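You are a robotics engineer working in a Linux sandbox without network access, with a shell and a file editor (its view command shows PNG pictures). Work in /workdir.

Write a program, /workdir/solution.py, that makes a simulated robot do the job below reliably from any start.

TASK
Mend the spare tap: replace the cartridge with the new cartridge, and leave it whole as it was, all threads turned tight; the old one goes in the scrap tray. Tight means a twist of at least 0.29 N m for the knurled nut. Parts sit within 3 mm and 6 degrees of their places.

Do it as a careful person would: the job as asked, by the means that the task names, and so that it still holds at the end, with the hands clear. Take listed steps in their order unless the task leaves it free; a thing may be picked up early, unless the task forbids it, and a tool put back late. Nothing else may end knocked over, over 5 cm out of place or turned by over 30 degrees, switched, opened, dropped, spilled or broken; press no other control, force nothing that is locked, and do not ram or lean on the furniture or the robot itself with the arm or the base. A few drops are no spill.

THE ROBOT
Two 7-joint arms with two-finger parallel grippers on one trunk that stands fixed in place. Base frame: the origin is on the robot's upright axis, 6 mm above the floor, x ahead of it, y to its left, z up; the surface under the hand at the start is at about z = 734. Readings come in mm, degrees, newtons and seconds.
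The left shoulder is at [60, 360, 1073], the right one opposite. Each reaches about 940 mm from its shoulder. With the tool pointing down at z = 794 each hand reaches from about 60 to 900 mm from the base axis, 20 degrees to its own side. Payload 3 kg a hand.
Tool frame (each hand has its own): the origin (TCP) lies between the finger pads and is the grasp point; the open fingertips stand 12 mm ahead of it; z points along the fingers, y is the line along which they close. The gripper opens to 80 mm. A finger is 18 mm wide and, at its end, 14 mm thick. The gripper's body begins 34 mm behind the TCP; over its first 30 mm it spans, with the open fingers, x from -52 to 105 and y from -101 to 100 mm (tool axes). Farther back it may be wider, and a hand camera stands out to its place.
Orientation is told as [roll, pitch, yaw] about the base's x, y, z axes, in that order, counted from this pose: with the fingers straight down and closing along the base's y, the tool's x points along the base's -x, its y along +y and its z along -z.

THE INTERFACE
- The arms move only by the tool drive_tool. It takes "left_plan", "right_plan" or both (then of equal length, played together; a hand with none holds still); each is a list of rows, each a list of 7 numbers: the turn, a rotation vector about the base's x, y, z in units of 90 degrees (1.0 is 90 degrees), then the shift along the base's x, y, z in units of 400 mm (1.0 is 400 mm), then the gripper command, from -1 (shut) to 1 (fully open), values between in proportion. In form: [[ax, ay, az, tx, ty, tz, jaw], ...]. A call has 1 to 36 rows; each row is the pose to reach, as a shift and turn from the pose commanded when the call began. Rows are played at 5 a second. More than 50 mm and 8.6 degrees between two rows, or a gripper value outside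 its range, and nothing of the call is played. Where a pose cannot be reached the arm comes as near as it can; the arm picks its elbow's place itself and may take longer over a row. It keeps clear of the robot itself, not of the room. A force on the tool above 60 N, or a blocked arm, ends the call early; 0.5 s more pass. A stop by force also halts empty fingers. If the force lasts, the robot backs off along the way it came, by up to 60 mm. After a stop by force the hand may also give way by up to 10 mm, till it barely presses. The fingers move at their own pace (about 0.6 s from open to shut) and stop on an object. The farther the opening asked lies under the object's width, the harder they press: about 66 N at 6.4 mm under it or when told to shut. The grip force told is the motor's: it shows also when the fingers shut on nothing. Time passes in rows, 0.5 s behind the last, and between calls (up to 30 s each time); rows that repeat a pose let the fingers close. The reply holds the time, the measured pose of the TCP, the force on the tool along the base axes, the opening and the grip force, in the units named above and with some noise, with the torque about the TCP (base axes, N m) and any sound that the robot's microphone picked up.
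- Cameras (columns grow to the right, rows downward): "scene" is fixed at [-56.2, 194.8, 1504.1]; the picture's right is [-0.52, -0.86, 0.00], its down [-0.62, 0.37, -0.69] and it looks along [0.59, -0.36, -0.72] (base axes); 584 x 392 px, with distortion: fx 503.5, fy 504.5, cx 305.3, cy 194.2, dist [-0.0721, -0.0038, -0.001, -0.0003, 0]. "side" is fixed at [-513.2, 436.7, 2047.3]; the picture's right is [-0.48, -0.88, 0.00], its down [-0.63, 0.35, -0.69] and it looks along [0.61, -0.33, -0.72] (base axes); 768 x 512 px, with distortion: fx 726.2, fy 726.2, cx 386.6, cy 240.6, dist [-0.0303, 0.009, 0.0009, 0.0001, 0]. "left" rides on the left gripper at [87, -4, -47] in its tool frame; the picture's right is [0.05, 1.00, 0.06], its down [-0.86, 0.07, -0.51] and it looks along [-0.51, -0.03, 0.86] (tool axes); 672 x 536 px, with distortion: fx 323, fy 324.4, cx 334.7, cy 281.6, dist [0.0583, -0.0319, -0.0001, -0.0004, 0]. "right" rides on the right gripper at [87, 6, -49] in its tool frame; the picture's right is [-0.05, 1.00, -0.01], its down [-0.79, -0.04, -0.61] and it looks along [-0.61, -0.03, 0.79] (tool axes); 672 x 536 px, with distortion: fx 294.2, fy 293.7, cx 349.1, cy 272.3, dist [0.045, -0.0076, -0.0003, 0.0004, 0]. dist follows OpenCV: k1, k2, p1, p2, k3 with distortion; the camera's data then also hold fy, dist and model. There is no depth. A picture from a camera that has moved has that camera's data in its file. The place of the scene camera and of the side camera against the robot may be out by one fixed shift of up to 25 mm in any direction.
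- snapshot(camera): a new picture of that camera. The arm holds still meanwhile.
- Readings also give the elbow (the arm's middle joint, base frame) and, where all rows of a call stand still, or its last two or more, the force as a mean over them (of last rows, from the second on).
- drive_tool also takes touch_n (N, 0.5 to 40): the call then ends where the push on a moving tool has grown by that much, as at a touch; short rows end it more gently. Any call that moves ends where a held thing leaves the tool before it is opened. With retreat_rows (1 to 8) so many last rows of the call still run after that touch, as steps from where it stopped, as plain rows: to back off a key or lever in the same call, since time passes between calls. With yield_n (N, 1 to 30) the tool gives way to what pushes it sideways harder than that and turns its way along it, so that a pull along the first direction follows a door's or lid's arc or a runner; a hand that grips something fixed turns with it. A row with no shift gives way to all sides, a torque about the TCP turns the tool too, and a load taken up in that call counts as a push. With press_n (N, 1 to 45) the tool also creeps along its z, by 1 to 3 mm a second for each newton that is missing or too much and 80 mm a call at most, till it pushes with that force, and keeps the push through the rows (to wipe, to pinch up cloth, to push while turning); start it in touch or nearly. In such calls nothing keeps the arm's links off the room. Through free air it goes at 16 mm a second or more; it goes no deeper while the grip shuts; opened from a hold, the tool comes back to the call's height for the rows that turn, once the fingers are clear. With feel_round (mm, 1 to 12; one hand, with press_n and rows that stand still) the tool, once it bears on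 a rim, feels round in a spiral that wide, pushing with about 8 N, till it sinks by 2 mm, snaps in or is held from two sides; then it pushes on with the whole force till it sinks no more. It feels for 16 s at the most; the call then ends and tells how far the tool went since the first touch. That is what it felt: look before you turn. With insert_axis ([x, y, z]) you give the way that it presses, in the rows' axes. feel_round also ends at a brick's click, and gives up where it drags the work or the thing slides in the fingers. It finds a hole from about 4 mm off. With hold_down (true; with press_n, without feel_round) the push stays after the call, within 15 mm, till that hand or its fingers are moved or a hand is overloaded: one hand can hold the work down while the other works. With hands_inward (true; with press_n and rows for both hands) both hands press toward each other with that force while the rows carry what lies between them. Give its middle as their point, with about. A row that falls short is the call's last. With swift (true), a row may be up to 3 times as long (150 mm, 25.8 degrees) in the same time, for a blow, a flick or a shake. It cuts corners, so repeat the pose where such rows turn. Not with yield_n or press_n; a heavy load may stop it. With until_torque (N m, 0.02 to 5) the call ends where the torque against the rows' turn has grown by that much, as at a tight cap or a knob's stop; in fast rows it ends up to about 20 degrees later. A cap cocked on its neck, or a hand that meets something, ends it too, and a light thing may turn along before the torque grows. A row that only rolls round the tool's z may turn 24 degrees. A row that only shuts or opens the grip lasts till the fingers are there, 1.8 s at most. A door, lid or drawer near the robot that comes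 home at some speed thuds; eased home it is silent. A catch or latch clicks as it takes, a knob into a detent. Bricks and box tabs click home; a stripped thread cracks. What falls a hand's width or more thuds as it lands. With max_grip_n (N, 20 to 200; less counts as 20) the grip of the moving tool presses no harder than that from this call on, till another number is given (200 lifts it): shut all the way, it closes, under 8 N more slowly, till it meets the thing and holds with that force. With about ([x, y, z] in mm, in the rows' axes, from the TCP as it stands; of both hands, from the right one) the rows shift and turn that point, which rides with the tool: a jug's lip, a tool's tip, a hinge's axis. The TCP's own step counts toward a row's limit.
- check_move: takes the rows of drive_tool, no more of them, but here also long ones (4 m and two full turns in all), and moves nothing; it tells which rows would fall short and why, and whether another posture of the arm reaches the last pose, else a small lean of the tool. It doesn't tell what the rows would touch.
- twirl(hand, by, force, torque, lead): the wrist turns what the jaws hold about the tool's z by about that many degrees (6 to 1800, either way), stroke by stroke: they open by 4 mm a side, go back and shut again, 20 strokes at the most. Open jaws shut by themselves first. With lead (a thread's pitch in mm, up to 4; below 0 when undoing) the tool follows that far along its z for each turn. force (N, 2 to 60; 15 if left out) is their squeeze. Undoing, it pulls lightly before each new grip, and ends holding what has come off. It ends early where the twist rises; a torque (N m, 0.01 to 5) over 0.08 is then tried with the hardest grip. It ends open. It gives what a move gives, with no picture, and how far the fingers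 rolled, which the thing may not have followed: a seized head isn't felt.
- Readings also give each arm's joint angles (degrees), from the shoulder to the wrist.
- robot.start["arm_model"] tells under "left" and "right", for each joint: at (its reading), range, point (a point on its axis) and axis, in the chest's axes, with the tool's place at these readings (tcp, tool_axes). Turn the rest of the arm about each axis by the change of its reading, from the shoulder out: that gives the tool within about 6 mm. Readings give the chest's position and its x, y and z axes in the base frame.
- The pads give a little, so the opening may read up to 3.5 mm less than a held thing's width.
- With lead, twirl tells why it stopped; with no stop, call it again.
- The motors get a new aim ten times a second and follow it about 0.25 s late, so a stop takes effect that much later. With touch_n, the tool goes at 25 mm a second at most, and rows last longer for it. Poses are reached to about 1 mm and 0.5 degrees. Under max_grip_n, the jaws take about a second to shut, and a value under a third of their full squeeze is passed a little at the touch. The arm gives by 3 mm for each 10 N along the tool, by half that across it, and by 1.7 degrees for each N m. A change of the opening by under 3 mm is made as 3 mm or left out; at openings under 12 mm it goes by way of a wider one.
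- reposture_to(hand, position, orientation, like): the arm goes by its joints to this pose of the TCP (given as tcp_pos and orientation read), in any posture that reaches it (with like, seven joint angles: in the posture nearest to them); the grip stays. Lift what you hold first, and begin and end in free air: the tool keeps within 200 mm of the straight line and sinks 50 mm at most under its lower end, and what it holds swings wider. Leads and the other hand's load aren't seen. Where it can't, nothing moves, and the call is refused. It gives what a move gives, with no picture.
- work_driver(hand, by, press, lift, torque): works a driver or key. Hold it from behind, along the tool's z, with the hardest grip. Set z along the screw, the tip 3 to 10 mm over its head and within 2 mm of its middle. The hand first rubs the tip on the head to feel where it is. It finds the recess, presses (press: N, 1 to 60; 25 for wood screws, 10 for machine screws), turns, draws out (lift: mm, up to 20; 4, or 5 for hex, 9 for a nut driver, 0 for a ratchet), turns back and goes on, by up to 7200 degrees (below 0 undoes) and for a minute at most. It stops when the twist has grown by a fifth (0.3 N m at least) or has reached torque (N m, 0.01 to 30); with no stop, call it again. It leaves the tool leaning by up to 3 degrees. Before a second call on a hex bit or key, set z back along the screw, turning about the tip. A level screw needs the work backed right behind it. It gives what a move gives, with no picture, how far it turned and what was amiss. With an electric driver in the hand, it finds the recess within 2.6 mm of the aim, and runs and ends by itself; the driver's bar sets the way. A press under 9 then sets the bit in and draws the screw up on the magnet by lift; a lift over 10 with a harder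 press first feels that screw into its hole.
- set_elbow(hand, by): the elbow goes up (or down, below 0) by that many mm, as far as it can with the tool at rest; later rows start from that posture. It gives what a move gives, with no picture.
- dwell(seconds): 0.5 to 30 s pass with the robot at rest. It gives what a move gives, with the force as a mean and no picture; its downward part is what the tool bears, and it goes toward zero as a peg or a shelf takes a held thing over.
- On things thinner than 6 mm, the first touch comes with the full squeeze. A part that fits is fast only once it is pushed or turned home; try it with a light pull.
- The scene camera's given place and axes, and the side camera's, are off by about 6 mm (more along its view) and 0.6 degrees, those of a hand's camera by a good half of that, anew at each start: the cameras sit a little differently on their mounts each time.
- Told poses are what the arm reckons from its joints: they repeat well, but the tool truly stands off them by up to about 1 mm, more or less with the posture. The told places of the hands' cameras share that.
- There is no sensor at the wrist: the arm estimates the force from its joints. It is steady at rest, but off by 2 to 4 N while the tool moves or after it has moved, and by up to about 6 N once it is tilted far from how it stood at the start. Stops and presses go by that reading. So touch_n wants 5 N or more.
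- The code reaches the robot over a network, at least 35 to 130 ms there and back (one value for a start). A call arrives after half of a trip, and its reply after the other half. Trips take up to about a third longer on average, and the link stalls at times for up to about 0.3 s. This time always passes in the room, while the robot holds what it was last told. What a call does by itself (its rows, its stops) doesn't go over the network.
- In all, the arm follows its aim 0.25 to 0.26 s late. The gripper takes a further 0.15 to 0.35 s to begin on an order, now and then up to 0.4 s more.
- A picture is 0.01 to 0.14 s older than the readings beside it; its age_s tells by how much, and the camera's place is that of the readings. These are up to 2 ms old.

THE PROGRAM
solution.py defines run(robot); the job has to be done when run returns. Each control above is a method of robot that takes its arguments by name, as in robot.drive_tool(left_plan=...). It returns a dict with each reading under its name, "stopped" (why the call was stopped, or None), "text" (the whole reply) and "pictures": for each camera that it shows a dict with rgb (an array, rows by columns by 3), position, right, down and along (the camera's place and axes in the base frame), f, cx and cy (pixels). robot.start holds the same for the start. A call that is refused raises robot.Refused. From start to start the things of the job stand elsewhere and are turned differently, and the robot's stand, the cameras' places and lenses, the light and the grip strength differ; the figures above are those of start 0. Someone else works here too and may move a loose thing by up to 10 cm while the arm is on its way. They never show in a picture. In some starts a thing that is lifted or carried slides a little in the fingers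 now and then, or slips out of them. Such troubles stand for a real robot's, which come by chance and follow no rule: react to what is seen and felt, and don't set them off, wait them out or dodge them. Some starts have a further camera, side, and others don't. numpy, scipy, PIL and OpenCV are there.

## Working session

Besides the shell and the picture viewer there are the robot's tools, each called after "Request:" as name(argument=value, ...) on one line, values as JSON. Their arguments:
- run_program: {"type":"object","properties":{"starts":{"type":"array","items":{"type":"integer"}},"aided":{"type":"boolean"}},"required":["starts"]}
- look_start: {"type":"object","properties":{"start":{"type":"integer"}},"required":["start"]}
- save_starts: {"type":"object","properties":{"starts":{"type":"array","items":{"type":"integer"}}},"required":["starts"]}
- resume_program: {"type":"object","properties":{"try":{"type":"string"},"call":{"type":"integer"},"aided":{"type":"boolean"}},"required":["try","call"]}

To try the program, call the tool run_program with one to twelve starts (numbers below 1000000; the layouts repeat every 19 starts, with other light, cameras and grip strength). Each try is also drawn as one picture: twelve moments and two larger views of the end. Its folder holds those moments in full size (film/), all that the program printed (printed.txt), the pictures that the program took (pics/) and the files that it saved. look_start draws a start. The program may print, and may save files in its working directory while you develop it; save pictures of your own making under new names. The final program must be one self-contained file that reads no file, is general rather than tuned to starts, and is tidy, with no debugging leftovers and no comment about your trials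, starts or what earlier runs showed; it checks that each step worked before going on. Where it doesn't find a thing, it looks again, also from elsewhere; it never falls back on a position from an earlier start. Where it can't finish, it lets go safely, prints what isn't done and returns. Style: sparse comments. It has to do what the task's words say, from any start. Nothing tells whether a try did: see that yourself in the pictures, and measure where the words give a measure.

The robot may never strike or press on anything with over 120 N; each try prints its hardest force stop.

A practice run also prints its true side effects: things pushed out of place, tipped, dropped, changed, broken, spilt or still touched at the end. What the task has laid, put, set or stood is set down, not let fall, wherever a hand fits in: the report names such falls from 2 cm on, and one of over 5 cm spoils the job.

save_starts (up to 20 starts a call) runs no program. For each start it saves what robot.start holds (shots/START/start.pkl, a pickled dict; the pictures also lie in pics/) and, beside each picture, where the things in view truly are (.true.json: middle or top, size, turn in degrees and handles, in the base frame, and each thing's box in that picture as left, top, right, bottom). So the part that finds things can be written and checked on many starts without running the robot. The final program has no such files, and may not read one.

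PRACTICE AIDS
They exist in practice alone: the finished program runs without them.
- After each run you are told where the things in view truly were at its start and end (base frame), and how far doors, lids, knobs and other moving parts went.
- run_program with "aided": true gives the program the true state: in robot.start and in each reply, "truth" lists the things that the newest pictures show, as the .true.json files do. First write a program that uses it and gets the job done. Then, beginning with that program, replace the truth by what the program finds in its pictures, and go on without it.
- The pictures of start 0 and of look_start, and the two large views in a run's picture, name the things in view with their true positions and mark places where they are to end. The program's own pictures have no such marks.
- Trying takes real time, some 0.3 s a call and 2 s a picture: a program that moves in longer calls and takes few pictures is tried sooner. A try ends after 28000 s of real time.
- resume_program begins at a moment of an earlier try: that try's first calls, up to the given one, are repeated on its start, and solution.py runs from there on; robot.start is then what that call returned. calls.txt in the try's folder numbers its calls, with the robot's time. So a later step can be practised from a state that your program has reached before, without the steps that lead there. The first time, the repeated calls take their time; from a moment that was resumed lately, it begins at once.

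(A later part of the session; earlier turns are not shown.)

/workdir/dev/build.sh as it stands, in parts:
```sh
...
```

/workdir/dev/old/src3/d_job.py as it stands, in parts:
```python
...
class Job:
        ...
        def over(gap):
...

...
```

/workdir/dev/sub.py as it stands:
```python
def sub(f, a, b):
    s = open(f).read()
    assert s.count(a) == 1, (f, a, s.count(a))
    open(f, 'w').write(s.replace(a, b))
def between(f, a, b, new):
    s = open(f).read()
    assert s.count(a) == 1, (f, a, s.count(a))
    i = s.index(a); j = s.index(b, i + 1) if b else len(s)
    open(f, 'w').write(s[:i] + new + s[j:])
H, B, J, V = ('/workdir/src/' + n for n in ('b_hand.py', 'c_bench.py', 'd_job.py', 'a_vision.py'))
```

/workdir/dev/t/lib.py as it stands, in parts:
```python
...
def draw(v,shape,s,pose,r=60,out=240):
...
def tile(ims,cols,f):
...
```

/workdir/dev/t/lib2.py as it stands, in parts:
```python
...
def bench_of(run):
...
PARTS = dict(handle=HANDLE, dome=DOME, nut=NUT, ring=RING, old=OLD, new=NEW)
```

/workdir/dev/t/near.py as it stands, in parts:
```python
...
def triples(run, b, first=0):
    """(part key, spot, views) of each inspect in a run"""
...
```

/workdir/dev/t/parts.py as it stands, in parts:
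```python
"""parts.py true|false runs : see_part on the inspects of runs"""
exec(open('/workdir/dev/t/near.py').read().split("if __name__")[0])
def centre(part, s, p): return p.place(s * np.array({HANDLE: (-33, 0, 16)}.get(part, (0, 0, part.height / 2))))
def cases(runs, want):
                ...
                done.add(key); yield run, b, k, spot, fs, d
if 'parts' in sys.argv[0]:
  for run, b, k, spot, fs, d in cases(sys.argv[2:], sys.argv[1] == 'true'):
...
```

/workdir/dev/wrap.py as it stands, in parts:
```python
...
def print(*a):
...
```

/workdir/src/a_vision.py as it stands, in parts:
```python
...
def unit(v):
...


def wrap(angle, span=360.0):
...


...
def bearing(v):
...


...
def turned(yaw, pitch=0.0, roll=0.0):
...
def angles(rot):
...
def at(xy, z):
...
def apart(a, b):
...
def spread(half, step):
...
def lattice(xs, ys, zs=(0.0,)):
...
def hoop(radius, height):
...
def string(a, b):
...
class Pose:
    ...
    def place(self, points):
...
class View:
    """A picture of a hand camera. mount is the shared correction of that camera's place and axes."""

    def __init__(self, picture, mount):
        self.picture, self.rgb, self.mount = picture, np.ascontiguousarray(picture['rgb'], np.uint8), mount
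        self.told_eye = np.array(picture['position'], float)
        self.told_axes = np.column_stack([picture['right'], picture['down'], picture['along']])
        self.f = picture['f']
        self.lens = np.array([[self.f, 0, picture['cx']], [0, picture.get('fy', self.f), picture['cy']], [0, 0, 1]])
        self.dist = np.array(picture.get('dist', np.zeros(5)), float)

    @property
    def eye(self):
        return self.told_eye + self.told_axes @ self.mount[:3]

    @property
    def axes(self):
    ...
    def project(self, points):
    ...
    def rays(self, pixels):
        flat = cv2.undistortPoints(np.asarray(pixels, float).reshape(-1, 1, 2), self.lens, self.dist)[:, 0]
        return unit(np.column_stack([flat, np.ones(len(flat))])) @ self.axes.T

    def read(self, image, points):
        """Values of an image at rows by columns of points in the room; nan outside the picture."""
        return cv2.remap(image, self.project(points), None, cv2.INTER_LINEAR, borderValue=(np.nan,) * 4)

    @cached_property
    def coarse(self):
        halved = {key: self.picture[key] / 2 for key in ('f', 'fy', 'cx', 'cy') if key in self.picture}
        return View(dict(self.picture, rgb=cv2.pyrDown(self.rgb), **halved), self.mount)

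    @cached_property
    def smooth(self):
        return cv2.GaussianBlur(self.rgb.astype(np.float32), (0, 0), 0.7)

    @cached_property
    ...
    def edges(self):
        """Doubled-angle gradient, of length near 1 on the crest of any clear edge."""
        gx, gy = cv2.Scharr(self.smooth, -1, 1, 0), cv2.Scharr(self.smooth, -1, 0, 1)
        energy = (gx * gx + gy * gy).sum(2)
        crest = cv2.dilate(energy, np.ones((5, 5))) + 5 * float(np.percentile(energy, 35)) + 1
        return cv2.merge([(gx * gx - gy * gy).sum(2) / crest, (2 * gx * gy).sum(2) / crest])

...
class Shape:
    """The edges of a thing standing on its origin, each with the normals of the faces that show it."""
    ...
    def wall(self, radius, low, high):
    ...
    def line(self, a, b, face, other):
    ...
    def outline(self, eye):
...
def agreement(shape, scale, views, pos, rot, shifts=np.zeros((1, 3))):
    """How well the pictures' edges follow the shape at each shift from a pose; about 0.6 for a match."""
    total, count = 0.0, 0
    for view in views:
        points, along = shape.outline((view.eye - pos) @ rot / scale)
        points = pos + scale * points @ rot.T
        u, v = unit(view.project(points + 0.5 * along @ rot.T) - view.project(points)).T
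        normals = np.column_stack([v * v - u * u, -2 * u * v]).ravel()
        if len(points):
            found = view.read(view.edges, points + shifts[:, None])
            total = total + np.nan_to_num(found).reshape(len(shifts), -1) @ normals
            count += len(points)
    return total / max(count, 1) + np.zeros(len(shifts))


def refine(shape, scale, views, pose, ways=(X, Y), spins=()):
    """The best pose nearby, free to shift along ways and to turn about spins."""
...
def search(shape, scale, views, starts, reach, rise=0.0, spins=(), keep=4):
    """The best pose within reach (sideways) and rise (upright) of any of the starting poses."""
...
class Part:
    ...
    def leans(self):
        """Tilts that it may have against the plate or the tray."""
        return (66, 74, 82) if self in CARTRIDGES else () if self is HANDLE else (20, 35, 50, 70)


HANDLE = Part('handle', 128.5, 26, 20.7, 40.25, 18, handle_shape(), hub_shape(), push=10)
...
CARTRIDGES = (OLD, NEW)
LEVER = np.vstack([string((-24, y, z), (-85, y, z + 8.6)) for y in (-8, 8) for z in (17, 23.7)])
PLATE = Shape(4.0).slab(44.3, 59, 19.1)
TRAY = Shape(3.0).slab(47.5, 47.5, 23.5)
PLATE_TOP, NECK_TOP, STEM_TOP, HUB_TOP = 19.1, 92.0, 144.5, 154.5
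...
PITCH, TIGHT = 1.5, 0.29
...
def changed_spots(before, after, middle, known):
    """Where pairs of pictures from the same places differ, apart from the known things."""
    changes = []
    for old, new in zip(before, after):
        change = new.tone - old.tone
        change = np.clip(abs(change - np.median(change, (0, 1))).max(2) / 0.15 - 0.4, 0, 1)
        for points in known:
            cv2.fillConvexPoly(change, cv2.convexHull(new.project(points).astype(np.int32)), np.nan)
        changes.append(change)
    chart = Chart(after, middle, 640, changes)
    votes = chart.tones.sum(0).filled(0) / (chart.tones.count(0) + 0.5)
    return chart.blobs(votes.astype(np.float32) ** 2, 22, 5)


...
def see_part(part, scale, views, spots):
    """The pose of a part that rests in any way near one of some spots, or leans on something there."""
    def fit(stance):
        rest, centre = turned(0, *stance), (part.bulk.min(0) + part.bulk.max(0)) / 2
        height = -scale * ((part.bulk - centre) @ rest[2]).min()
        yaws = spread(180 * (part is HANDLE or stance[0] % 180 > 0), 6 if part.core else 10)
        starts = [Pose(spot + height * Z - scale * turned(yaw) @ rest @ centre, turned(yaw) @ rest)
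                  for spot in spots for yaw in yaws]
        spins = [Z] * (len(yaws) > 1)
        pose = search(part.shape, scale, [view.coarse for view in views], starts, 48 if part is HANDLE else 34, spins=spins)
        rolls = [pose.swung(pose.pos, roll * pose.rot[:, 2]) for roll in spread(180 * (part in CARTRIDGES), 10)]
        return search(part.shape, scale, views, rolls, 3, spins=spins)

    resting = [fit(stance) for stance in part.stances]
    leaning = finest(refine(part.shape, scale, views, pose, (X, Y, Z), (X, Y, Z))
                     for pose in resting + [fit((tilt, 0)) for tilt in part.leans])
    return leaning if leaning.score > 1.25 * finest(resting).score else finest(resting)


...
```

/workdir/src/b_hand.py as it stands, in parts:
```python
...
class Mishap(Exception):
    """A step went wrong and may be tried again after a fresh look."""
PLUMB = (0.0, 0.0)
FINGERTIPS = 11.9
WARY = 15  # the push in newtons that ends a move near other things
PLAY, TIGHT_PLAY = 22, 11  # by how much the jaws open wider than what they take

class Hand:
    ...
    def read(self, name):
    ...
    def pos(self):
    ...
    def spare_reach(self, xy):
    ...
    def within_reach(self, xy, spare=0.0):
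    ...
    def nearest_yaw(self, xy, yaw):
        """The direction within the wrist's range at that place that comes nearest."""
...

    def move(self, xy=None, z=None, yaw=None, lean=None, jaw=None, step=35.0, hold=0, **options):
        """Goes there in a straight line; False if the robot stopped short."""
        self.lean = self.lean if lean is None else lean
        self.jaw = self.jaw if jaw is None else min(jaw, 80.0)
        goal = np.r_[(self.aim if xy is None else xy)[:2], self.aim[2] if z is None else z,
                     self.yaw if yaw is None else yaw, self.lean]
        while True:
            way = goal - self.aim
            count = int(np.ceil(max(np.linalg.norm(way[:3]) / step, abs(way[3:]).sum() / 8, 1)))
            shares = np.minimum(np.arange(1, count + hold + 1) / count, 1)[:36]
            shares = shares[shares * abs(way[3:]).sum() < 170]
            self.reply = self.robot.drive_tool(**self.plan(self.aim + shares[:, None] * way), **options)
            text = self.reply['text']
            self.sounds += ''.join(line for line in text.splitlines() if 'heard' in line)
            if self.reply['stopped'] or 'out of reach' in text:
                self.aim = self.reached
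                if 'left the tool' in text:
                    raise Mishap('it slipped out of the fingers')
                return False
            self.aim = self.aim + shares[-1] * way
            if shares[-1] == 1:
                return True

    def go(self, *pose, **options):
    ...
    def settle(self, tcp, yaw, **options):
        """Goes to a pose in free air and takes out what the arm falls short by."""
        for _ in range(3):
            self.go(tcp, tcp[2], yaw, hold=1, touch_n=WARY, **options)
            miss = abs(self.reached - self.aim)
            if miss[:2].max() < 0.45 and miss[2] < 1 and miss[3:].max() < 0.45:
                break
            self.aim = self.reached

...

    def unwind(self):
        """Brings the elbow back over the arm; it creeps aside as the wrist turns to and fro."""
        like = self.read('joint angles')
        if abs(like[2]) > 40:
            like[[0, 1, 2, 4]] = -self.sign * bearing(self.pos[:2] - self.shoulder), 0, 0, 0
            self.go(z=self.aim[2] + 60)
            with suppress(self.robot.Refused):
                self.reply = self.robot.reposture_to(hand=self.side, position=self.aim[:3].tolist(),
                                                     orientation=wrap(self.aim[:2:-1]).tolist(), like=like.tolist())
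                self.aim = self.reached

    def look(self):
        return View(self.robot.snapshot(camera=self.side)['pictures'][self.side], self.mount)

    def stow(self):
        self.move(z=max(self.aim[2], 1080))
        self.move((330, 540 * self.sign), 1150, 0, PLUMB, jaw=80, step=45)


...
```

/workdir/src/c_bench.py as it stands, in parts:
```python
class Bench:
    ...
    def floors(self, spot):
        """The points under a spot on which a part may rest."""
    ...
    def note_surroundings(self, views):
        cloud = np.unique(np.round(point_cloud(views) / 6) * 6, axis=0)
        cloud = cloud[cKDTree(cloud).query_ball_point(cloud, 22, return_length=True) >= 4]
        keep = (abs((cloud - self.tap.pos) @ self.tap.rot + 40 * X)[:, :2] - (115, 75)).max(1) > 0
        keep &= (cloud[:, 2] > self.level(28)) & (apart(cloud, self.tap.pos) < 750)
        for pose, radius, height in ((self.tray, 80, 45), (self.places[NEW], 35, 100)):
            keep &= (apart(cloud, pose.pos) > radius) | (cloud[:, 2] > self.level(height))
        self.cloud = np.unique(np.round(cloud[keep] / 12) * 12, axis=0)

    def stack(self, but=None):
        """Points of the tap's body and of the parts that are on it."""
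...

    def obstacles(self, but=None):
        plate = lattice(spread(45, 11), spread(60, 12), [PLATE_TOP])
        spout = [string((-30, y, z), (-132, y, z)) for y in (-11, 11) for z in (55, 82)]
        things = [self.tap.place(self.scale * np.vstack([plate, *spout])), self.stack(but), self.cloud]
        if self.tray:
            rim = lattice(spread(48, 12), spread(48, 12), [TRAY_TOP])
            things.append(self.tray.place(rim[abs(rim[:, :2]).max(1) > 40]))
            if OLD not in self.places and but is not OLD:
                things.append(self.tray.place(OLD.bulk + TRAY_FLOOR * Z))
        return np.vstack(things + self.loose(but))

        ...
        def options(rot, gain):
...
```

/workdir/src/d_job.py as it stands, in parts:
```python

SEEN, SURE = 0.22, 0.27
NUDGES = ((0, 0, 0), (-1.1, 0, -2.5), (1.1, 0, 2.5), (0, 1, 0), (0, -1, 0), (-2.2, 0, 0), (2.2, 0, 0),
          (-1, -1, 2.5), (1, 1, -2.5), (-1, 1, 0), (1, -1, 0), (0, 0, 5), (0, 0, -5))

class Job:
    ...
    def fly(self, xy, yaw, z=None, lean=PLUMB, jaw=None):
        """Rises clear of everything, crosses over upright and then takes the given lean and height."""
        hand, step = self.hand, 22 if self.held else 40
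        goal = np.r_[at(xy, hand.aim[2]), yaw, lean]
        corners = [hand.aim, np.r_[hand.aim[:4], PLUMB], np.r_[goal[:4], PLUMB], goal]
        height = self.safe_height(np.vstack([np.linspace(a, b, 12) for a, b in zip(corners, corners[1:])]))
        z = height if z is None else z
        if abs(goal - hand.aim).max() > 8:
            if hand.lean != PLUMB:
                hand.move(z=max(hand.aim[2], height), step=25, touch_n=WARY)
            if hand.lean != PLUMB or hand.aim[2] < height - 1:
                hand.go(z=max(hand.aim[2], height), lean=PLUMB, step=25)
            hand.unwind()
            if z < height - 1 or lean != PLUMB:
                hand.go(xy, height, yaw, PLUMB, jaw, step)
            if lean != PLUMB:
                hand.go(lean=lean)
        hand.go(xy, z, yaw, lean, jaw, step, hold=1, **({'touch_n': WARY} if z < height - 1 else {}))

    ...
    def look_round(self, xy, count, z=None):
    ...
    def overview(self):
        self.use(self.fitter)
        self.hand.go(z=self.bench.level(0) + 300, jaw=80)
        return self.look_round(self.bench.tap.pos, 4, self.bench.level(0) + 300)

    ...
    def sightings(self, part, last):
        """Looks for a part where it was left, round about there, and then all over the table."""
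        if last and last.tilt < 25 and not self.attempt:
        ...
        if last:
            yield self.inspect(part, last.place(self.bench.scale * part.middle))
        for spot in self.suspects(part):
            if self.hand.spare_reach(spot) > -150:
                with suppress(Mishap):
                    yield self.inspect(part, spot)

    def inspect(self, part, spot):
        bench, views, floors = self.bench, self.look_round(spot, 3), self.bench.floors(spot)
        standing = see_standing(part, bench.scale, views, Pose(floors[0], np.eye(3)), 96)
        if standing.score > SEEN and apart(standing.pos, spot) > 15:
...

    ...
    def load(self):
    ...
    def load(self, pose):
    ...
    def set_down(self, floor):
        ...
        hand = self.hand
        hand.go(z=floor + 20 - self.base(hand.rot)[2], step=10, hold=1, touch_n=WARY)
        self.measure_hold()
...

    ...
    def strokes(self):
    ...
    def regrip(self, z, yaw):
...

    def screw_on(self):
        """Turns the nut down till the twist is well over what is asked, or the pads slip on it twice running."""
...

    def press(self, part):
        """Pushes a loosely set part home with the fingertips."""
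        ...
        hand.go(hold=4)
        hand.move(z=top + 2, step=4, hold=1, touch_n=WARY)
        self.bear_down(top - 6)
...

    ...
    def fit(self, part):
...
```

```bash
cd /workdir && cp -r src dev/old/src6 && cat > /tmp/e3.py <<'EOF'
exec(open('/workdir/dev/sub.py').read())
# cloud
sub(B, "query_ball_point(cloud, 22, return_length=True) >= 4]", "query_ball_point(cloud, 30, return_length=True) >= 8]")
# masks and thinning
sub(V, '''    """A picture of a hand camera. mount is the shared correction of that camera's place and axes."""

    def __init__(self, picture, mount):
''', '''    """A picture of a hand camera. mount is the shared correction of that camera's place and axes.

    ignored holds the points of known things whose edges don't count; stride thins out the outlines tried on it.
    """

    def __init__(self, picture, mount, ignored=(), stride=1):
        self.ignored, self.stride = ignored, stride
''')
sub(V, "**halved), self.mount)", "**halved), self.mount, self.ignored, 3)")
sub(V, '''    @cached_property
    def coarse(self):''', '''    def cover(self, image, things, value):
        for points in things:
            cv2.fillConvexPoly(image, cv2.convexHull(self.project(points).astype(np.int32)), value)
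        return image

    @cached_property
    def coarse(self):''')
sub(V, "        return cv2.merge([(gx * gx - gy * gy).sum(2) / crest, (2 * gx * gy).sum(2) / crest])",
       "        return self.cover(cv2.merge([(gx * gx - gy * gy).sum(2) / crest, (2 * gx * gy).sum(2) / crest]), self.ignored, 0)")
sub(V, "        points, along = shape.outline((view.eye - pos) @ rot / scale)\n",
       "        points, along = (column[::view.stride] for column in shape.outline((view.eye - pos) @ rot / scale))\n")
sub(V, '''        change = np.clip(abs(change - np.median(change, (0, 1))).max(2) / 0.15 - 0.4, 0, 1)
        for points in known:
            cv2.fillConvexPoly(change, cv2.convexHull(new.project(points).astype(np.int32)), np.nan)
        changes.append(change)
''', '''        change = np.clip(abs(change - np.median(change, (0, 1))).max(2) / 0.15 - 0.4, 0, 1)
        changes.append(new.cover(change, known, np.nan))
''')
sub(V, '''        """Tilts that it may have against the plate or the tray."""
        return (66, 74, 82) if self in CARTRIDGES else () if self is HANDLE else (20, 35, 50, 70)
''', '''        """The same for the ways that it can lean on the plate or the tray."""
        if self is HANDLE:
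            return [*product((-23, 4, 14), (90, -90)), *product((-10, 16, 28), [180]), *product((-36, -12, 20), [0])]
        return [(tilt, 0) for tilt in ((66, 74, 82) if self in CARTRIDGES else (20, 35, 50, 70))]
''')
sub(V, "[fit((tilt, 0)) for tilt in part.leans]", "[fit(stance) for stance in part.leans]")
sub(B, '''    def obstacles(self, but=None):
        plate = lattice(spread(45, 11), spread(60, 12), [PLATE_TOP])
        spout = [string((-30, y, z), (-132, y, z)) for y in (-11, 11) for z in (55, 82)]
        things = [self.tap.place(self.scale * np.vstack([plate, *spout])), self.stack(but), self.cloud]
''', '''    def spout(self):
        return self.tap.place(self.scale * lattice(np.linspace(-132, -30, 14), (-11, 11), (55, 82)))

    def obstacles(self, but=None):
        plate = self.tap.place(self.scale * lattice(spread(45, 11), spread(60, 12), [PLATE_TOP]))
        things = [plate, self.spout(), self.stack(but), self.cloud]
''')
sub(J, '''        bench, views, floors = self.bench, self.look_round(spot, 3), self.bench.floors(spot)
''', '''        bench, floors = self.bench, self.bench.floors(spot)
        views = [View(view.picture, view.mount, [bench.spout()]) for view in self.look_round(spot, 3)]
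''')
# twist
between(J, "    def screw_on(", "    def press(", '''    def tighten(self, limit):
        """Turns on in small steps; gives the twist that the nut bore before the pads slipped or it was plenty."""
        hand, twists = self.hand, [0.0] * 3
        for yaw in np.arange(hand.yaw, max(hand.yaw - 20, limit), -1.2)[1:]:
            moved = hand.move(yaw=yaw, hold=2)
            twists.append(hand.twist)
            if hand.twist > PLENTY or not moved:
                return hand.twist
        return np.mean(sorted(twists)[-3:])

    def screw_on(self):
        """Turns the nut down till the twist is plenty, or is more than enough on two strokes running."""
        hand, twist = self.hand, 0.0
        low, high = self.strokes()
        if hand.lean != PLUMB:
            self.regrip(hand.aim[2], high)
        hand.move(z=hand.aim[2] - 2.5)
        for _ in range(12):
            free = hand.move(self.bench.tap.pos, hand.aim[2] - 1, low, until_torque=0.5)
            last, twist = twist, 0.0 if free else self.tighten(low - 10)
            if twist > PLENTY or min(last, twist) > 1.3 * TIGHT:
                return twist
            self.regrip(hand.pos[2], high)
        raise Mishap('it did not come tight')

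''')
sub(J, "SEEN, SURE = 0.22, 0.27\n", "SEEN, SURE = 0.22, 0.27\nPLENTY = 2.7 * TIGHT\n")
EOF
python3 /tmp/e3.py; cat dev/t/near.py | head -30; python3 - <<'EOF'
import re,glob
# free-running twist readings and where until_torque stopped
import numpy as np
for run in sorted(glob.glob('/workdir/runs/02[478]_*')):
    out=[];g=0
    for l in open(run+'/log.txt'):
        m=re.match(r'(\d+) l (screw_on) .* o=\[.*,(.*?)\] F=.* Tz=(\S+) .* w=(\S+) g=(\S+)(.*)',l)
        if m: out.append(('S' if 'stopped' in m[7] else '')+m[4]); g=int(m[6])
    if g<45 and out:
        k=[i for i,o in enumerate(out) if o[0]=='S']
        print(run[-2:],g,k[:1],' '.join(out[k[0]:][:34]) if k else out)
EOF
```

```text
exec(open('/workdir/dev/t/lib2.py').read())
def triples(run, b, first=0):
    """(part key, spot, views) of each inspect in a run"""
    lines = open(run + '/log.txt').read().split('\n'); looks = []
    for l in lines:
        m = re.match(r'(\d+) look inspect', l)
        if m: looks.append(int(m[1]))
        m = re.match(r'  > inspect  (\w+)[^\[]*(\[[^\]]*\])', l)
        if m and looks[-1] >= first: yield m[1], np.array(eval(m[2])), [f'{run}/{n:03d}_inspect.pkl' for n in looks[-3:]]
def crop(v, p, r=70, out=230):
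    c = v.project(p); k = out / (2 * r * v.f / np.linalg.norm(p - v.eye)); M = np.array([[1 / k, 0, c[0] - out / 2 / k], [0, 1 / k, c[1] - out / 2 / k]])
    return cv2.warpAffine(v.rgb[..., ::-1], M, (out, out), flags=cv2.WARP_INVERSE_MAP | cv2.INTER_CUBIC)
if __name__ == '__main__' and 'near' in sys.argv[0]:
    ims = []
    for s, k, p in ((27, 'old', (588, 8, 809)), (28, 'old', (597, -104, 764)), (29, 'old', (531, -72, 757)), (31, 'old', (359, 25, 761)), (26, 'dome', (496, 197, 771)), (32, 'ring', (411, -47, 738)), (31, 'new', (632, -204, 752)), (27, 'new', (539, -45, 771))):
        run = f'runs/023_start{s}'; b = bench_of(run); p = np.array(p, float)
        ts = [t for t in triples(run, b) if t[0] == k][:7]
        print(s, k, [int(apart(t[1], p)) for t in ts])
        t = min(ts, key=lambda t: apart(t[1], p))
        ims += [crop(load(f, b.mount), p, 70 if k == 'old' else 130) for f in t[2]]
    tile(ims, 6, 'my/m.png')
33 43 [11] S-0.23 -0.01 0.58 0.62 0.53
37 41 [9] S-0.27 0.29 0.48 0.47 0.41 0.26 0.36 0.33 0.33 0.26 0.24 0.15 0.0 0.07 0.05 -0.13 0.28 0.57 0.59 0.75 0.61
38 39 [9] S0.06 0.42 0.39 0.42 0.34 0.75 0.63
42 36 [10] S-0.12 0.01 0.47 0.93
49 29 [11] S-0.12 0.23 0.34 0.56 0.77 0.9
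50 28 [9] S-0.06 0.21 0.17 0.18 0.23 0.69 0.67 0.49 0.63 0.68 0.83
51 31 [8] S0.0 0.55 0.96
57 38 [9] S-0.3 0.03 0.07 0.0 0.08 0.13 0.03 0.38 0.31 0.13 0.32 0.36 0.38 0.39 0.08 -0.02 0.05 S-0.24 0.24 0.13 0.23 0.15 0.05 0.15 0.1 0.12 0.21 0.23 0.01 -0.03 -0.01 -0.07 0.41 0.57
59 44 [11] S-0.15 0.29 0.4 0.25 0.4 0.45 0.45 0.52 0.59 0.19 0.23 0.19 0.42 0.78 1.21
60 32 [11] S-0.18 0.07 0.09 0.06 0.26 0.62 0.56 0.41 0.61 0.35 0.47 0.56 0.31 0.16 0.15 0.14 0.03 S-0.23 0.1 0.08 0.11 0.54 0.52 0.5 0.42 0.45 0.48 0.46 0.26 0.24 0.21 0.09 0.29 0.21
63 44 [9] S-0.1 0.53 0.54 0.86
```

```bash
cd /workdir && cat > /tmp/e4.py <<'EOF'
exec(open('/workdir/dev/sub.py').read())
between(J, "    def tighten(", "    def press(", '''    def tighten(self, limit):
        """Turns on in small steps; gives the twist that the nut bore before the pads slipped or it was plenty."""
        hand, twists = self.hand, [0.0]
        for yaw in np.arange(hand.yaw, max(hand.yaw - 20, limit), -1.2)[1:]:
            if not hand.move(yaw=yaw, hold=2) or hand.twist > 2.7 * TIGHT:
                return hand.twist
            twists.append(hand.twist)
        return np.convolve(twists, np.ones(3) / 3).max()

    def screw_on(self):
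        """Turns the nut down. The nearer the twist stays to what is asked, the more strokes have to confirm it."""
        hand, surplus = self.hand, 0.0
        low, high = self.strokes()
        if hand.lean != PLUMB:
            self.regrip(hand.aim[2], high)
        hand.move(z=hand.aim[2] - 2.5)
        for _ in range(16):
            if not hand.move(self.bench.tap.pos, hand.aim[2] - 1, low, until_torque=0.5):
                twist = self.tighten(low - 10)
                surplus += max(twist - TIGHT, 0)
                if surplus > 0.4:
                    return twist
            self.regrip(hand.pos[2], high)
        raise Mishap('it did not come tight')

''')
sub(J, "PLENTY = 2.7 * TIGHT\n", "")
between(H, "    def unwind(", "    def look(", '''    def rise(self, height):
        """Goes up to a height at least, upright and with the arm in its usual posture."""
        if self.aim[2] < height - 1:
            self.move(z=height, step=25, **({} if self.lean == PLUMB else {'touch_n': WARY}))
        for _ in range(2):
            self.unwind()
            level = self.aim[2] > height - 1 and abs(self.aim[4:]).max() < 1
            self.lean = PLUMB
            if level or self.move(z=max(self.aim[2], height), step=25):
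                return
        raise Mishap(f'the {self.side} arm could not rise')

    def unwind(self):
        """Goes back to the usual posture if the elbow has crept aside or the wrist has turned over."""
        joints, way = self.read('joint angles'), bearing(self.pos[:2] - self.shoulder)
        turned_over = abs(joints[4]) > 70 or joints[5] < 10
        if turned_over or abs(joints[2]) > 40:
            self.move(z=max(self.aim[2] + 60, HIGH * turned_over))
            yaw = self.nearest_yaw(self.pos, self.yaw)
            with suppress(self.robot.Refused):
                self.reply = self.robot.reposture_to(
                    hand=self.side, position=at(self.within_reach(self.pos), self.aim[2]).tolist(),
                    orientation=[0, 0, wrap(yaw)], like=[-self.sign * way, 0, 0, 125, 0, 55, self.sign * (yaw - way)])
                self.aim[3] = yaw
                self.aim = self.reached

''')
sub(H, '''        self.move(z=max(self.aim[2], 1080))
        self.move((330, 540 * self.sign), 1150, 0, PLUMB, jaw=80, step=45)
''', '''        self.rise(HIGH - 40)
        self.go((330, 540 * self.sign), 1150, 0, jaw=80, step=45)
''')
sub(H, "FINGERTIPS = 11.9\n", "FINGERTIPS = 11.9\nHIGH = 1080.0  # clear of everything on the table\n")
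sub(J, '''            if hand.lean != PLUMB:
                hand.move(z=max(hand.aim[2], height), step=25, touch_n=WARY)
            if hand.lean != PLUMB or hand.aim[2] < height - 1:
                hand.go(z=max(hand.aim[2], height), lean=PLUMB, step=25)
            hand.unwind()
''', '''            hand.rise(height)
''')
EOF
python3 /tmp/e4.py; grep -n "1080\|HIGH" src/*.py; python3 - <<'EOF'
import re,glob,numpy as np
R=[]
for run in sorted(glob.glob('/workdir/runs/02[3478]_*')):
    for l in open(run+'/log.txt'):
        m=re.match(r'(\d+) ([lr]) (\S+) .*p=(\[.*?\]) o=(\[.*?\]) .* j=(\[.*?\]) w=\S+ g=\S+(.*)',l)
        if m: R.append((run[-11:],m[1],m[2],m[3],eval(m[4]),eval(m[5]),eval(m[6]),m[7]))
J=np.array([r[6] for r in R]); O=np.array([r[5] for r in R]); pl=abs(O[:,:2]).max(1)<2
print(np.percentile(J[pl],[0,0.1,1,50,99,99.9,100],axis=0).round())
print(np.percentile(J[~pl],[0,1,10,50,90,99,100],axis=0).round())
import collections
c=collections.Counter((r[2],r[3],re.search(r'row \d+: ([^;(]*)',r[7])[1][:40]) for r in R if 'out of reach' in r[7] and re.search(r'row \d+: ([^;(]*)',r[7]))
for k,v in c.most_common(22): print(v,k)
EOF
```

```text
src/b_hand.py:13:HIGH = 1080.0  # clear of everything on the table
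src/b_hand.py:151:            self.move(z=max(self.aim[2] + 60, HIGH * turned_over))
src/b_hand.py:164:        self.rise(HIGH - 40)
src/d_job.py:74:            self.hand.move(z=max(self.hand.aim[2], 1080), jaw=80)
src/d_job.py:77:                self.hand.move((x, y), 1080, 0, step=45, hold=1)
[[-131.  -99. -100.   48.  -81.   -3. -209.]
 [ -71.  -81.  -60.   51.  -58.    2. -192.]
 [ -28.  -45.  -43.   67.  -41.   10. -172.]
 [  28.   17.    8.  125.   -2.   39.   27.]
 [  78.   50.   56.  164.   27.   78.   82.]
 [  95.   59.   97.  174.   60.   96.   98.]
 [ 157.   82.  135.  174.   91.  112.  105.]]
[[ -92.  -79. -125.   20. -145.  -34. -200.]
 [ -78.  -44.  -79.   47. -138.  -33. -190.]
 [  -7.  -12.  -22.   91.  -64.   -2. -144.]
 [  38.   24.    1.  132.   -4.   37.  -28.]
 [  74.   49.   38.  159.   58.   81.   92.]
 [ 129.   66.  128.  169.  154.  104.  118.]
 [ 148.   72.  148.  174.  164.  123.  119.]]
14 ('l', 'recover', 'joint 6, 7 at its end ')
13 ('l', 'inspect', 'the arm would meet the other arm')
7 ('l', 'inspect', "the arm would meet the robot's body")
7 ('l', 'inspect', 'joint 6, 7 at its end ')
5 ('l', 'recover', 'the arm would meet the other arm')
3 ('l', 'inspect', 'joint 2, 4 at its end ')
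3 ('l', 'sweeps', 'the arm would meet the other arm')
2 ('l', '-', 'joint 6, 7 at its end ')
1 ('l', 'shift', 'the arm would meet the other arm')
1 ('l', '-', 'the arm would meet the other arm')
1 ('l', 'inspect', 'joint 4, 7 at its end ')
1 ('l', 'park', 'the arm is stretched')
1 ('l', 'sightings', 'the arm is stretched')
1 ('l', 'park', 'joint 4 at its end ')
1 ('r', 'grasp', 'joint 6 at its end ')
1 ('l', 'lift', 'the arm would meet the other arm')
```

```bash
cd /workdir && cat > /tmp/e5.py <<'EOF'
exec(open('/workdir/dev/sub.py').read())
between(H, "    def rise(", "    def unwind(", '''    def rise(self, height):
        """Goes up to a height at least, upright and with the arm in its usual posture."""
        wary = self.lean != PLUMB
        if self.aim[2] < height - 1:
            self.move(z=height, step=25, wary=wary)
        for _ in range(2):
            self.unwind()
            there = self.aim[2] > height - 1 and abs(self.aim[4:]).max() < 1
            self.lean = PLUMB
            if there or self.move(z=max(self.aim[2], height), step=25, wary=wary):
                return
        raise Mishap(f'the {self.side} arm could not rise')

''')
sub(H, "joints[5] < 10", "joints[5] < 0")
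sub(H, "step=35.0, hold=0, **options):\n        \"\"\"Goes there in a straight line; False if the robot stopped short.\"\"\"\n",
       "step=35.0, hold=0, wary=False, **options):\n        \"\"\"Goes there in a straight line; False if the robot stopped short. A wary move stops at a touch.\"\"\"\n        if wary:\n            options['touch_n'] = 15\n")
sub(H, "WARY = 15  # the push in newtons that ends a move near other things\n", "")
sub(H, "hold=1, touch_n=WARY, **options)", "hold=1, wary=True, **options)")
sub(H, "        self.rise(HIGH - 40)\n        self.go((330", "        self.rise(HIGH)\n        self.move((330")
sub(J, "**({'touch_n': WARY} if z < height - 1 else {}))", "wary=z < height - 1)")
sub(J, "step=10, hold=1, touch_n=WARY)", "step=10, hold=1, wary=True)")
sub(J, "step=4, hold=1, touch_n=WARY)", "step=4, hold=1, wary=True)")
sub(J, "            self.hand.move(z=max(self.hand.aim[2], 1080), jaw=80)\n", "            self.hand.rise(HIGH)\n")
sub(J, "self.hand.move((x, y), 1080, 0, step=45, hold=1)", "self.hand.move((x, y), HIGH, 0, jaw=80, step=45, hold=1)")
sub(J, "        self.hand.go(z=self.bench.level(0) + 300, jaw=80)\n", "        self.hand.rise(self.bench.level(0) + 300)\n        self.hand.go(jaw=80)\n")
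sub(J, "            if self.hand.spare_reach(spot) > -150:\n", "            if spot[0] > 150 and self.hand.spare_reach(spot) > -150:\n")
EOF
python3 /tmp/e5.py; dev/build.sh
cat > dev/t/parts2.py <<'EOF'
"""parts2.py true|false tag runs : see_part on the inspects of runs; SRC env picks the source folder"""
import os
_l=open('/workdir/dev/t/lib2.py').read().replace('/workdir/src/',os.environ.get('SRC','/workdir/src')+'/')
exec(_l); exec(open('/workdir/dev/t/near.py').read().split("if __name__")[0].split('\n',1)[1])
exec(open('/workdir/dev/t/parts.py').read().split("if 'parts'")[0].split('\n',2)[2])
n=0
for run, b, k, spot, fs, d in cases(sys.argv[2:], sys.argv[1] == 'true'):
    if sys.argv[1]=='false':
        n+=1
        if apart(spot,b.tap.pos)>170 or k=='old': 
            if n%5: continue
    vs = [load(f, b.mount) for f in fs]; t0 = time.time(); t = d[k]
    if hasattr(b,'spout'): vs=[View(v.picture,v.mount,[b.spout()]) for v in vs]
    p = see_part(PARTS[k], b.scale, vs, b.floors(spot)); c = centre(PARTS[k], b.scale, p)
    print(run[5:8]+'_'+run[-2:], fs[-1].split('/')[-1].split('_')[0], k, f"s{p.score:.2f} t{p.tilt:.0f}/{t['tilt']} e{np.linalg.norm(c - t['centre']):.0f} {time.time() - t0:.0f}s", flush=True)
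EOF
export OMP_NUM_THREADS=1 OPENBLAS_NUM_THREADS=1
(SRC=/workdir/dev/old/src6 python3 dev/t/parts2.py true runs/02[3478]_* > /tmp/pa.txt 2>&1 &) ; timeout 560 python3 dev/t/parts2.py true runs/02[3478]_* > /tmp/pb.txt 2>&1; wc -l /tmp/pa.txt /tmp/pb.txt
```

```text
1624 solution.py
  50 /tmp/pa.txt
  53 /tmp/pb.txt
 103 total
```

```bash
cd /workdir && sleep 60; paste /tmp/pa.txt <(cut -d' ' -f4- /tmp/pb.txt) | tr '\t' '|' | awk '{gsub(/ +/," ")}1' | awk -F'[ |]' '{a=substr($4,2);b=substr($8,2); if ((a-b>0.015)||(b-a>0.015)||$3=="handle"||substr($10,2)+0>5) print}'
```

```text
023_26 079 handle s0.38 t0/0 e1 25s|s0.38 t0/0 e1 35s
023_26 240 nut s0.44 t0/5 e3 6s|s0.31 t0/5 e3 3s
027_45 079 handle s0.39 t176/176 e1 27s|s0.26 t176/176 e1 35s
027_45 219 old s0.14 t90/80 e63 11s|s0.17 t72/80 e72 5s
027_45 521 handle s0.40 t176/176 e1 27s|s0.26 t176/176 e1 35s
027_45 569 handle s0.37 t90/90 e1 25s|s0.37 t90/90 e1 35s
027_45 603 handle s0.35 t0/0 e1 26s|s0.35 t0/0 e1 36s
027_46 075 handle s0.43 t0/0 e1 22s|s0.43 t0/0 e1 33s
027_50 081 handle s0.37 t176/174 e1 28s|s0.37 t176/174 e1 37s
027_50 1088 handle s0.33 t0/0 e1 28s|s0.33 t0/0 e1 37s
028_57 076 handle s0.19 t90/90 e60 22s|s0.29 t89/90 e1 30s
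028_60 617 handle s0.44 t0/0 e1 19s|s0.44 t0/0 e1 29s
028_62 442 handle s0.35 t176/176 e1 13s|s0.35 t176/176 e1 21s
028_62 477 handle s0.24 t90/90 e2 23s|
```

```bash
cd /workdir && cat > /tmp/t4.py <<'EOF'
exec(open('/workdir/dev/t/lib2.py').read())
ims=[]
for run,ns in (('runs/028_start57',(72,74,76)),('runs/027_start45',(75,77,79))):
    b=bench_of(run)
    vs=[load(f'{run}/{n:03d}_inspect.pkl',b.mount) for n in ns]
    best=[]
    for r in (9,10,11,12,13):
      for z in np.arange(50,76,1.0):
        for tilt in (84,87,90,93,96,99,102):
            rot=b.tap.rot@turned(180,tilt)
            best.append((agreement(Shape().wall(r,35,110),b.scale,vs,b.tap.pos+b.scale*z*Z,rot)[0],r,z,tilt))
    best.sort(reverse=True); print(np.round(best[:3],2).tolist())
    _,r,z,tilt=best[0]
    for v in vs:
        im=v.rgb[...,::-1].copy()
        cv2.polylines(im,[cv2.convexHull(v.project(b.spout()).astype(np.int32))],True,(0,0,255))
        p=Pose(b.tap.pos+b.scale*z*Z,b.tap.rot@turned(180,tilt))
        cv2.polylines(im,[cv2.convexHull(v.project(p.place(b.scale*np.vstack([hoop(r+1,28),hoop(r+1,128)]))).astype(np.int32))],True,(0,255,0))
        ims.append(cv2.resize(im,None,fx=.55,fy=.55,interpolation=cv2.INTER_AREA))
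tile(ims,3,'my/m.png')
EOF
python3 /tmp/t4.py
```

```text
[[0.38, 9.0, 59.0, 87.0], [0.38, 9.0, 58.0, 87.0], [0.38, 9.0, 53.0, 84.0]]
[[0.14, 13.0, 74.0, 90.0], [0.14, 12.0, 75.0, 90.0], [0.12, 13.0, 71.0, 90.0]]
```

View /workdir/my/m.png

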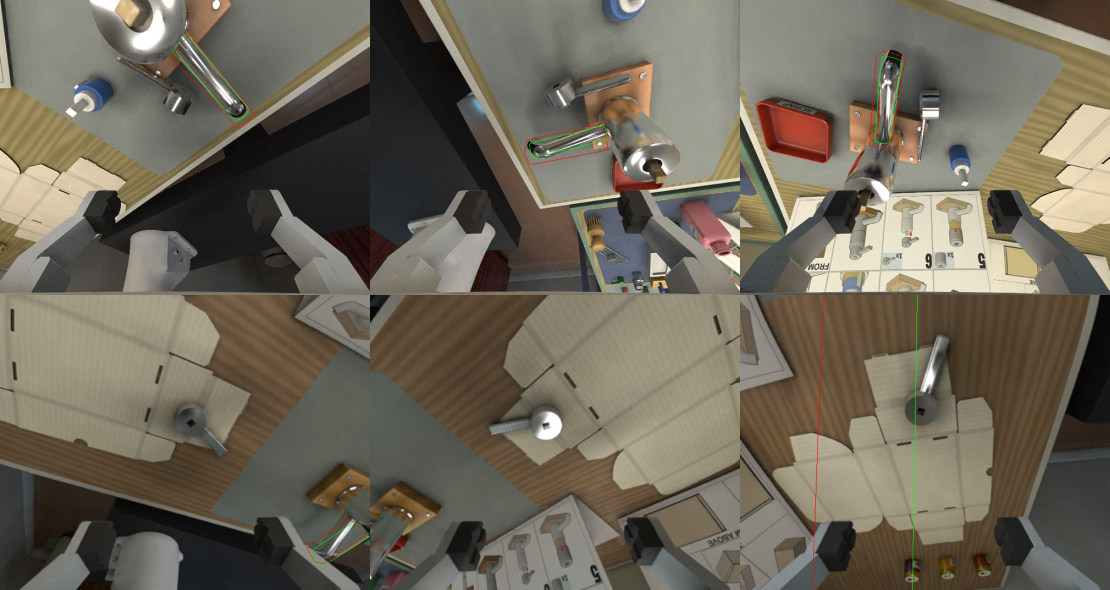

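```bash
cd /workdir && cat > /tmp/t5.py <<'EOF'
exec(open('/workdir/dev/t/lib2.py').read())
for s in (52,55,56,57,61,63):
    run=f'runs/028_start{s}'; b=bench_of(run)
    fs=sorted(glob.glob(run+'/*_sightings.pkl')+glob.glob(run+'/*_find_rib.pkl')+glob.glob(run+'/0[0-3]*_overview.pkl')+glob.glob(run+'/00*_sweeps.pkl'))[:18]
    vs=[load(f,b.mount) for f in fs]
    best=[]
    for r in (8.5,9,9.5,10):
      for z in np.arange(58,72,1.0):
        for tilt in (81,83,85,87,90):
            rot=b.tap.rot@turned(180,tilt)
            best.append((agreement(Shape(3).wall(r,-35,35),b.scale,vs,b.tap.place(b.scale*np.array([-70,0,z])),rot)[0],r,z,tilt))
    best.sort(reverse=True); print(s,np.round(best[:2],2).tolist())
EOF
python3 /tmp/t5.py
```

```text
52 [[0.19, 8.5, 59.0, 81.0], [0.19, 8.5, 60.0, 81.0]]
55 [[0.24, 8.5, 63.0, 81.0], [0.23, 9.5, 58.0, 81.0]]
56 [[0.17, 8.5, 58.0, 83.0], [0.17, 8.5, 58.0, 81.0]]
57 [[0.25, 8.5, 58.0, 81.0], [0.24, 8.5, 58.0, 83.0]]
61 [[0.26, 9.0, 58.0, 81.0], [0.26, 9.5, 58.0, 81.0]]
63 [[0.28, 9.5, 58.0, 81.0], [0.27, 10.0, 58.0, 81.0]]
```

```bash
cd /workdir && sed -i 's/np.arange(58,72,1.0)/np.arange(52,64,1.0)/; s/(81,83,85,87,90)/(70,73,75,77,79,81)/' /tmp/t5.py && cat >> /tmp/t5.py <<'EOF'
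    if s in (57,63):
        ims=globals().get('ims',[])
        for v in vs[:14:3]:
            im=v.rgb[...,::-1].copy(); 
            pts=b.tap.place(b.scale*np.vstack([hoop(10,0)@turned(0,90).T+(x,0,z) for x,z in ((-28,48),(-110,67),(-130,60))]))
            px=v.project(pts); c=px.mean(0); k=200/(np.ptp(px,axis=0).max()*1.2+1)
            M=np.array([[1/k,0,c[0]-100/k],[0,1/k,c[1]-100/k]])
            im=cv2.warpAffine(im,M,(200,200),flags=cv2.WARP_INVERSE_MAP|cv2.INTER_CUBIC)
            cv2.polylines(im,[cv2.convexHull(((px-c)*k+100).astype(np.int32))],True,(0,255,0)); ims.append(im)
tile(ims,5,'my/m.png')
EOF
python3 /tmp/t5.py
```

```text
52 [[0.24, 10.0, 58.0, 73.0], [0.23, 10.0, 58.0, 75.0]]
55 [[0.29, 9.5, 57.0, 75.0], [0.29, 8.5, 55.0, 75.0]]
56 [[0.21, 9.5, 56.0, 75.0], [0.2, 8.5, 54.0, 75.0]]
57 [[0.28, 8.5, 55.0, 75.0], [0.28, 8.5, 54.0, 77.0]]
61 [[0.32, 9.0, 56.0, 77.0], [0.31, 9.5, 56.0, 75.0]]
63 [[0.3, 9.5, 56.0, 75.0], [0.3, 9.5, 56.0, 73.0]]
```

View /workdir/my/m.png

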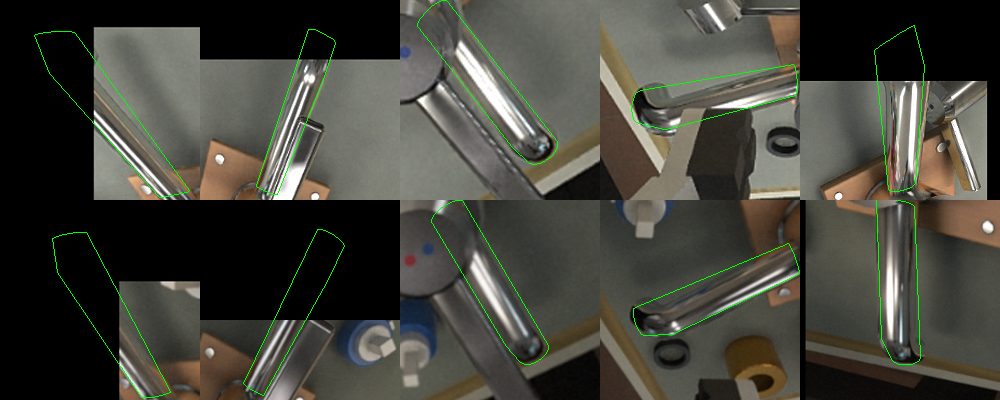

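```bash
cd /workdir && cat > /tmp/e6.py <<'EOF'
exec(open('/workdir/dev/sub.py').read())
sub(B, '''        return self.tap.place(self.scale * lattice(np.linspace(-132, -30, 14), (-11, 11), (55, 82)))
''', '''        return self.tap.place(self.scale * SPOUT)
''')
sub(V, "PLATE = Shape(4.0)", '''SPOUT = np.vstack([point + hoop(10.5, 0)[::2] @ turned(0, 90)
                   for point in (*string((-28, 0, 45), (-112, 0, 67)), (-121, 0, 66), (-130, 0, 60))])
PLATE = Shape(4.0)''')
sub(V, '''            cv2.fillConvexPoly(image, cv2.convexHull(self.project(points).astype(np.int32)), value)
''', '''            ahead = points[unit(points - self.eye) @ self.axes[:, 2] > 0.5]
            if len(ahead):
                cv2.fillConvexPoly(image, cv2.convexHull(self.project(ahead).astype(np.int32)), value)
''')
EOF
python3 /tmp/e6.py; dev/build.sh; export OMP_NUM_THREADS=1 OPENBLAS_NUM_THREADS=1
(timeout 1500 python3 dev/t/parts2.py false runs/028_* runs/027_start4* > /tmp/pf.txt 2>&1 &) ; timeout 575 python3 dev/t/parts2.py true runs/02[478]_* > /tmp/pb.txt 2>&1;  awk '{s=substr($4,2)+0; e=substr($6,2)+0; if (s<0.29||e>5) print}' /tmp/pb.txt; wc -l /tmp/pb.txt; echo; awk '{print $3,$4}' /tmp/pf.txt | sort | awk '{a[$1]=a[$1]" "substr($2,3)} END{for(k in a) print k,a[k]}'
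```

```text
1628 solution.py
027_42 107 dome s0.18 t180/0 e1 4s
027_45 219 old s0.17 t72/80 e72 5s
027_49 246 old s0.28 t90/90 e2 6s
027_50 228 old s0.22 t90/90 e1 5s
027_51 243 old s0.28 t82/81 e2 5s
028_62 477 handle s0.24 t90/90 e2 30s
36 /tmp/pb.txt

nut  .09 .11 .14 .14 .15 .16 .20 .26
ring  .22 .54
old  .12
handle  .10 .14 .14 .17 .20 .21 .21 .21 .21 .24 .26
```

```bash
cd /workdir && awk '{s=substr($4,2)+0; if (s>0.205) print}' /tmp/pf.txt; grep "027_42 107\|027_50 228" /tmp/pa.txt; cat > dev/t/show.py <<'EOF'
"""show.py run:n ... : see_part on that inspect, drawn"""
exec(open('/workdir/dev/t/near.py').read().split("if __name__")[0])
ims=[]
for a in sys.argv[1:]:
    r,n=a.split(':'); run=f'runs/{r[:3]}_start{r[4:]}'; b=bench_of(run)
    k,spot,fs=[t for t in triples(run,b) if int(t[2][-1].split('/')[-1].split('_')[0])==int(n)][0]
    vs=[View(load(f,b.mount).picture,b.mount,[b.spout()]) for f in fs]
    p=see_part(PARTS[k],b.scale,vs,b.floors(spot)); print(a,k,p.pos.round(),np.round(angles(p.rot)[1]),round(p.score,2),[round(agreement(PARTS[k].shape,b.scale,[v],p.pos,p.rot)[0],2) for v in vs])
    ims+=[draw(v,PARTS[k].shape,b.scale,p,out=190) for v in vs]
tile(ims,6,'my/m.png')
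EOF
python3 dev/t/show.py 028_62:477 027_42:107 $(awk '{s=substr($4,2)+0; if (s>0.23&&$3=="handle") print $1":"$2}' /tmp/pf.txt | head -2)
```

```text
028_52 347 handle s0.26 t0/0 e61 44s
028_57 461 handle s0.21 t90/90 e224 29s
028_57 666 handle s0.21 t90/90 e224 28s
028_60 611 handle s0.21 t90/0 e189 29s
028_61 232 ring s0.22 t90/0 e95 2s
028_62 434 handle s0.24 t176/176 e44 26s
027_45 515 handle s0.21 t90/176 e438 33s
027_46 447 nut s0.26 t27/173 e184 3s
027_48 224 ring s0.54 t9/0 e1 2s
027_42 107 dome s0.18 t180/0 e1 8s
027_50 228 old s0.22 t90/90 e1 11s
028_62:477 handle [295. -97. 757.] [-10. -90.] 0.24 [np.float64(0.27), np.float64(0.3), np.float64(0.15)]
027_42:107 dome [555. -36. 784.] [  0. 180.] 0.18 [np.float64(0.15), np.float64(0.16), np.float64(0.23)]
028_52:347 handle [434. 140. 734.] [0. 0.] 0.26 [np.float64(0.29), np.float64(0.3), np.float64(0.2)]
028_62:434 handle [505. 149. 761.] [  4. 180.] 0.24 [np.float64(0.16), np.float64(0.26), np.float64(0.32)]
```

View /workdir/my/m.png

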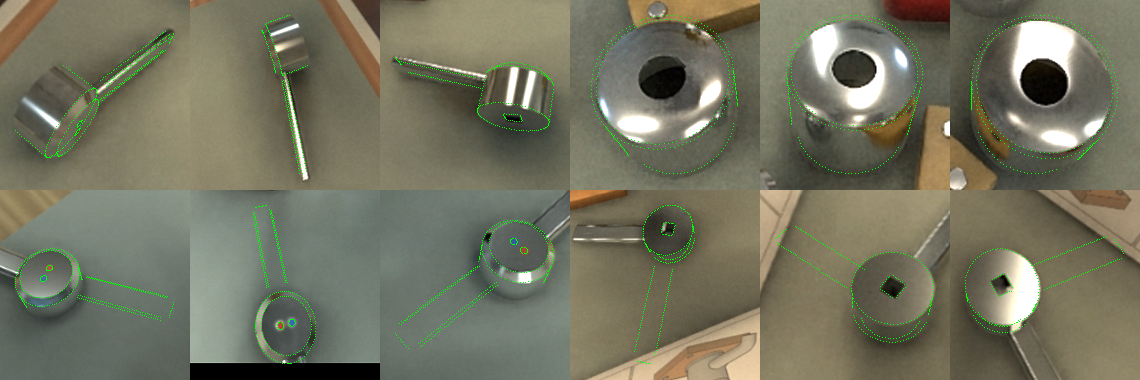

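```bash
cd /workdir && cat > /tmp/t6.py <<'EOF'
exec(open('/workdir/dev/t/near.py').read().split("if __name__")[0])
import os
C=[]
for a in ('028_62:477','027_45:569','028_57:76','028_62:442','027_45:79','027_50:81','027_46:75','028_60:617','027_45:603'):
    r,n=a.split(':'); run=f'runs/{r[:3]}_start{r[4:]}'; b=bench_of(run)
    k,spot,fs=[t for t in triples(run,b) if int(t[2][-1].split('/')[-1].split('_')[0])==int(n)][0]
    vs=[View(load(f,b.mount).picture,b.mount,[b.spout()]) for f in fs]
    f='/tmp/h_'+a.replace(':','_')
    if not os.path.exists(f):
        p=see_part(HANDLE,b.scale,vs,b.floors(spot)); pickle.dump((p.pos,p.rot),open(f,'wb'))
    p=refine(HANDLE.shape,b.scale,vs,Pose(*pickle.load(open(f,'rb'))),(X,Y,Z),(X,Y,Z))
    C.append((a,b,vs,p)); print(a,round(p.score,2),np.round(angles(p.rot)[1]))
zs=np.arange(16.5,26,0.75)
print(' '*14,' '.join(f'{z:4.1f}' for z in zs))
for a,b,vs,p in C[:3]:
    up=np.sign(p.rot[2,1])
    for y in (7.75,-7.75):
        print(f'{a:11s}{y:3.0f}',' '.join(f'{100*agreement(Shape().line((-26,up*y,z+.3),(-80,up*y,z+8.15),up*Y,up*Y),b.scale,vs,p.pos,p.rot)[0]:4.0f}' for z in zs))
ims=[draw(v,HANDLE.shape,b.scale,p,out=380) for a,b,vs,p in C[:2] for v in vs]
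tile(ims,3,'my/m.png')
EOF
python3 /tmp/t6.py
```

```text
028_62:477 0.3 [-10. -90.]
027_45:569 0.37 [-12.  90.]
028_57:76 0.29 [ 13. -89.]
028_62:442 0.36 [   5. -178.]
027_45:79 0.44 [   4. -180.]
027_50:81 0.38 [   5. -180.]
027_46:75 0.46 [-2.  1.]
028_60:617 0.44 [-0.  0.]
027_45:603 0.37 [-0. -0.]
               16.5 17.2 18.0 18.8 19.5 20.2 21.0 21.8 22.5 23.2 24.0 24.8 25.5
028_62:477   8    8   16   23   15   27   27   16   54   55   18   20   17    6
028_62:477  -8   31   12   20   53   34   12   24   23   21   24   20   16   18
027_45:569   8   26   28   19   30   58   57   27   37   44   31   33   37   17
027_45:569  -8   23   27   31   27   27   36   41   29   41   43   24   23   36
028_57:76    8    5    7   16   35   49   31   15   24   36   24   37   22   21
028_57:76   -8   17   31   20   42   49   33   17   17   18   21   22   22   24
```

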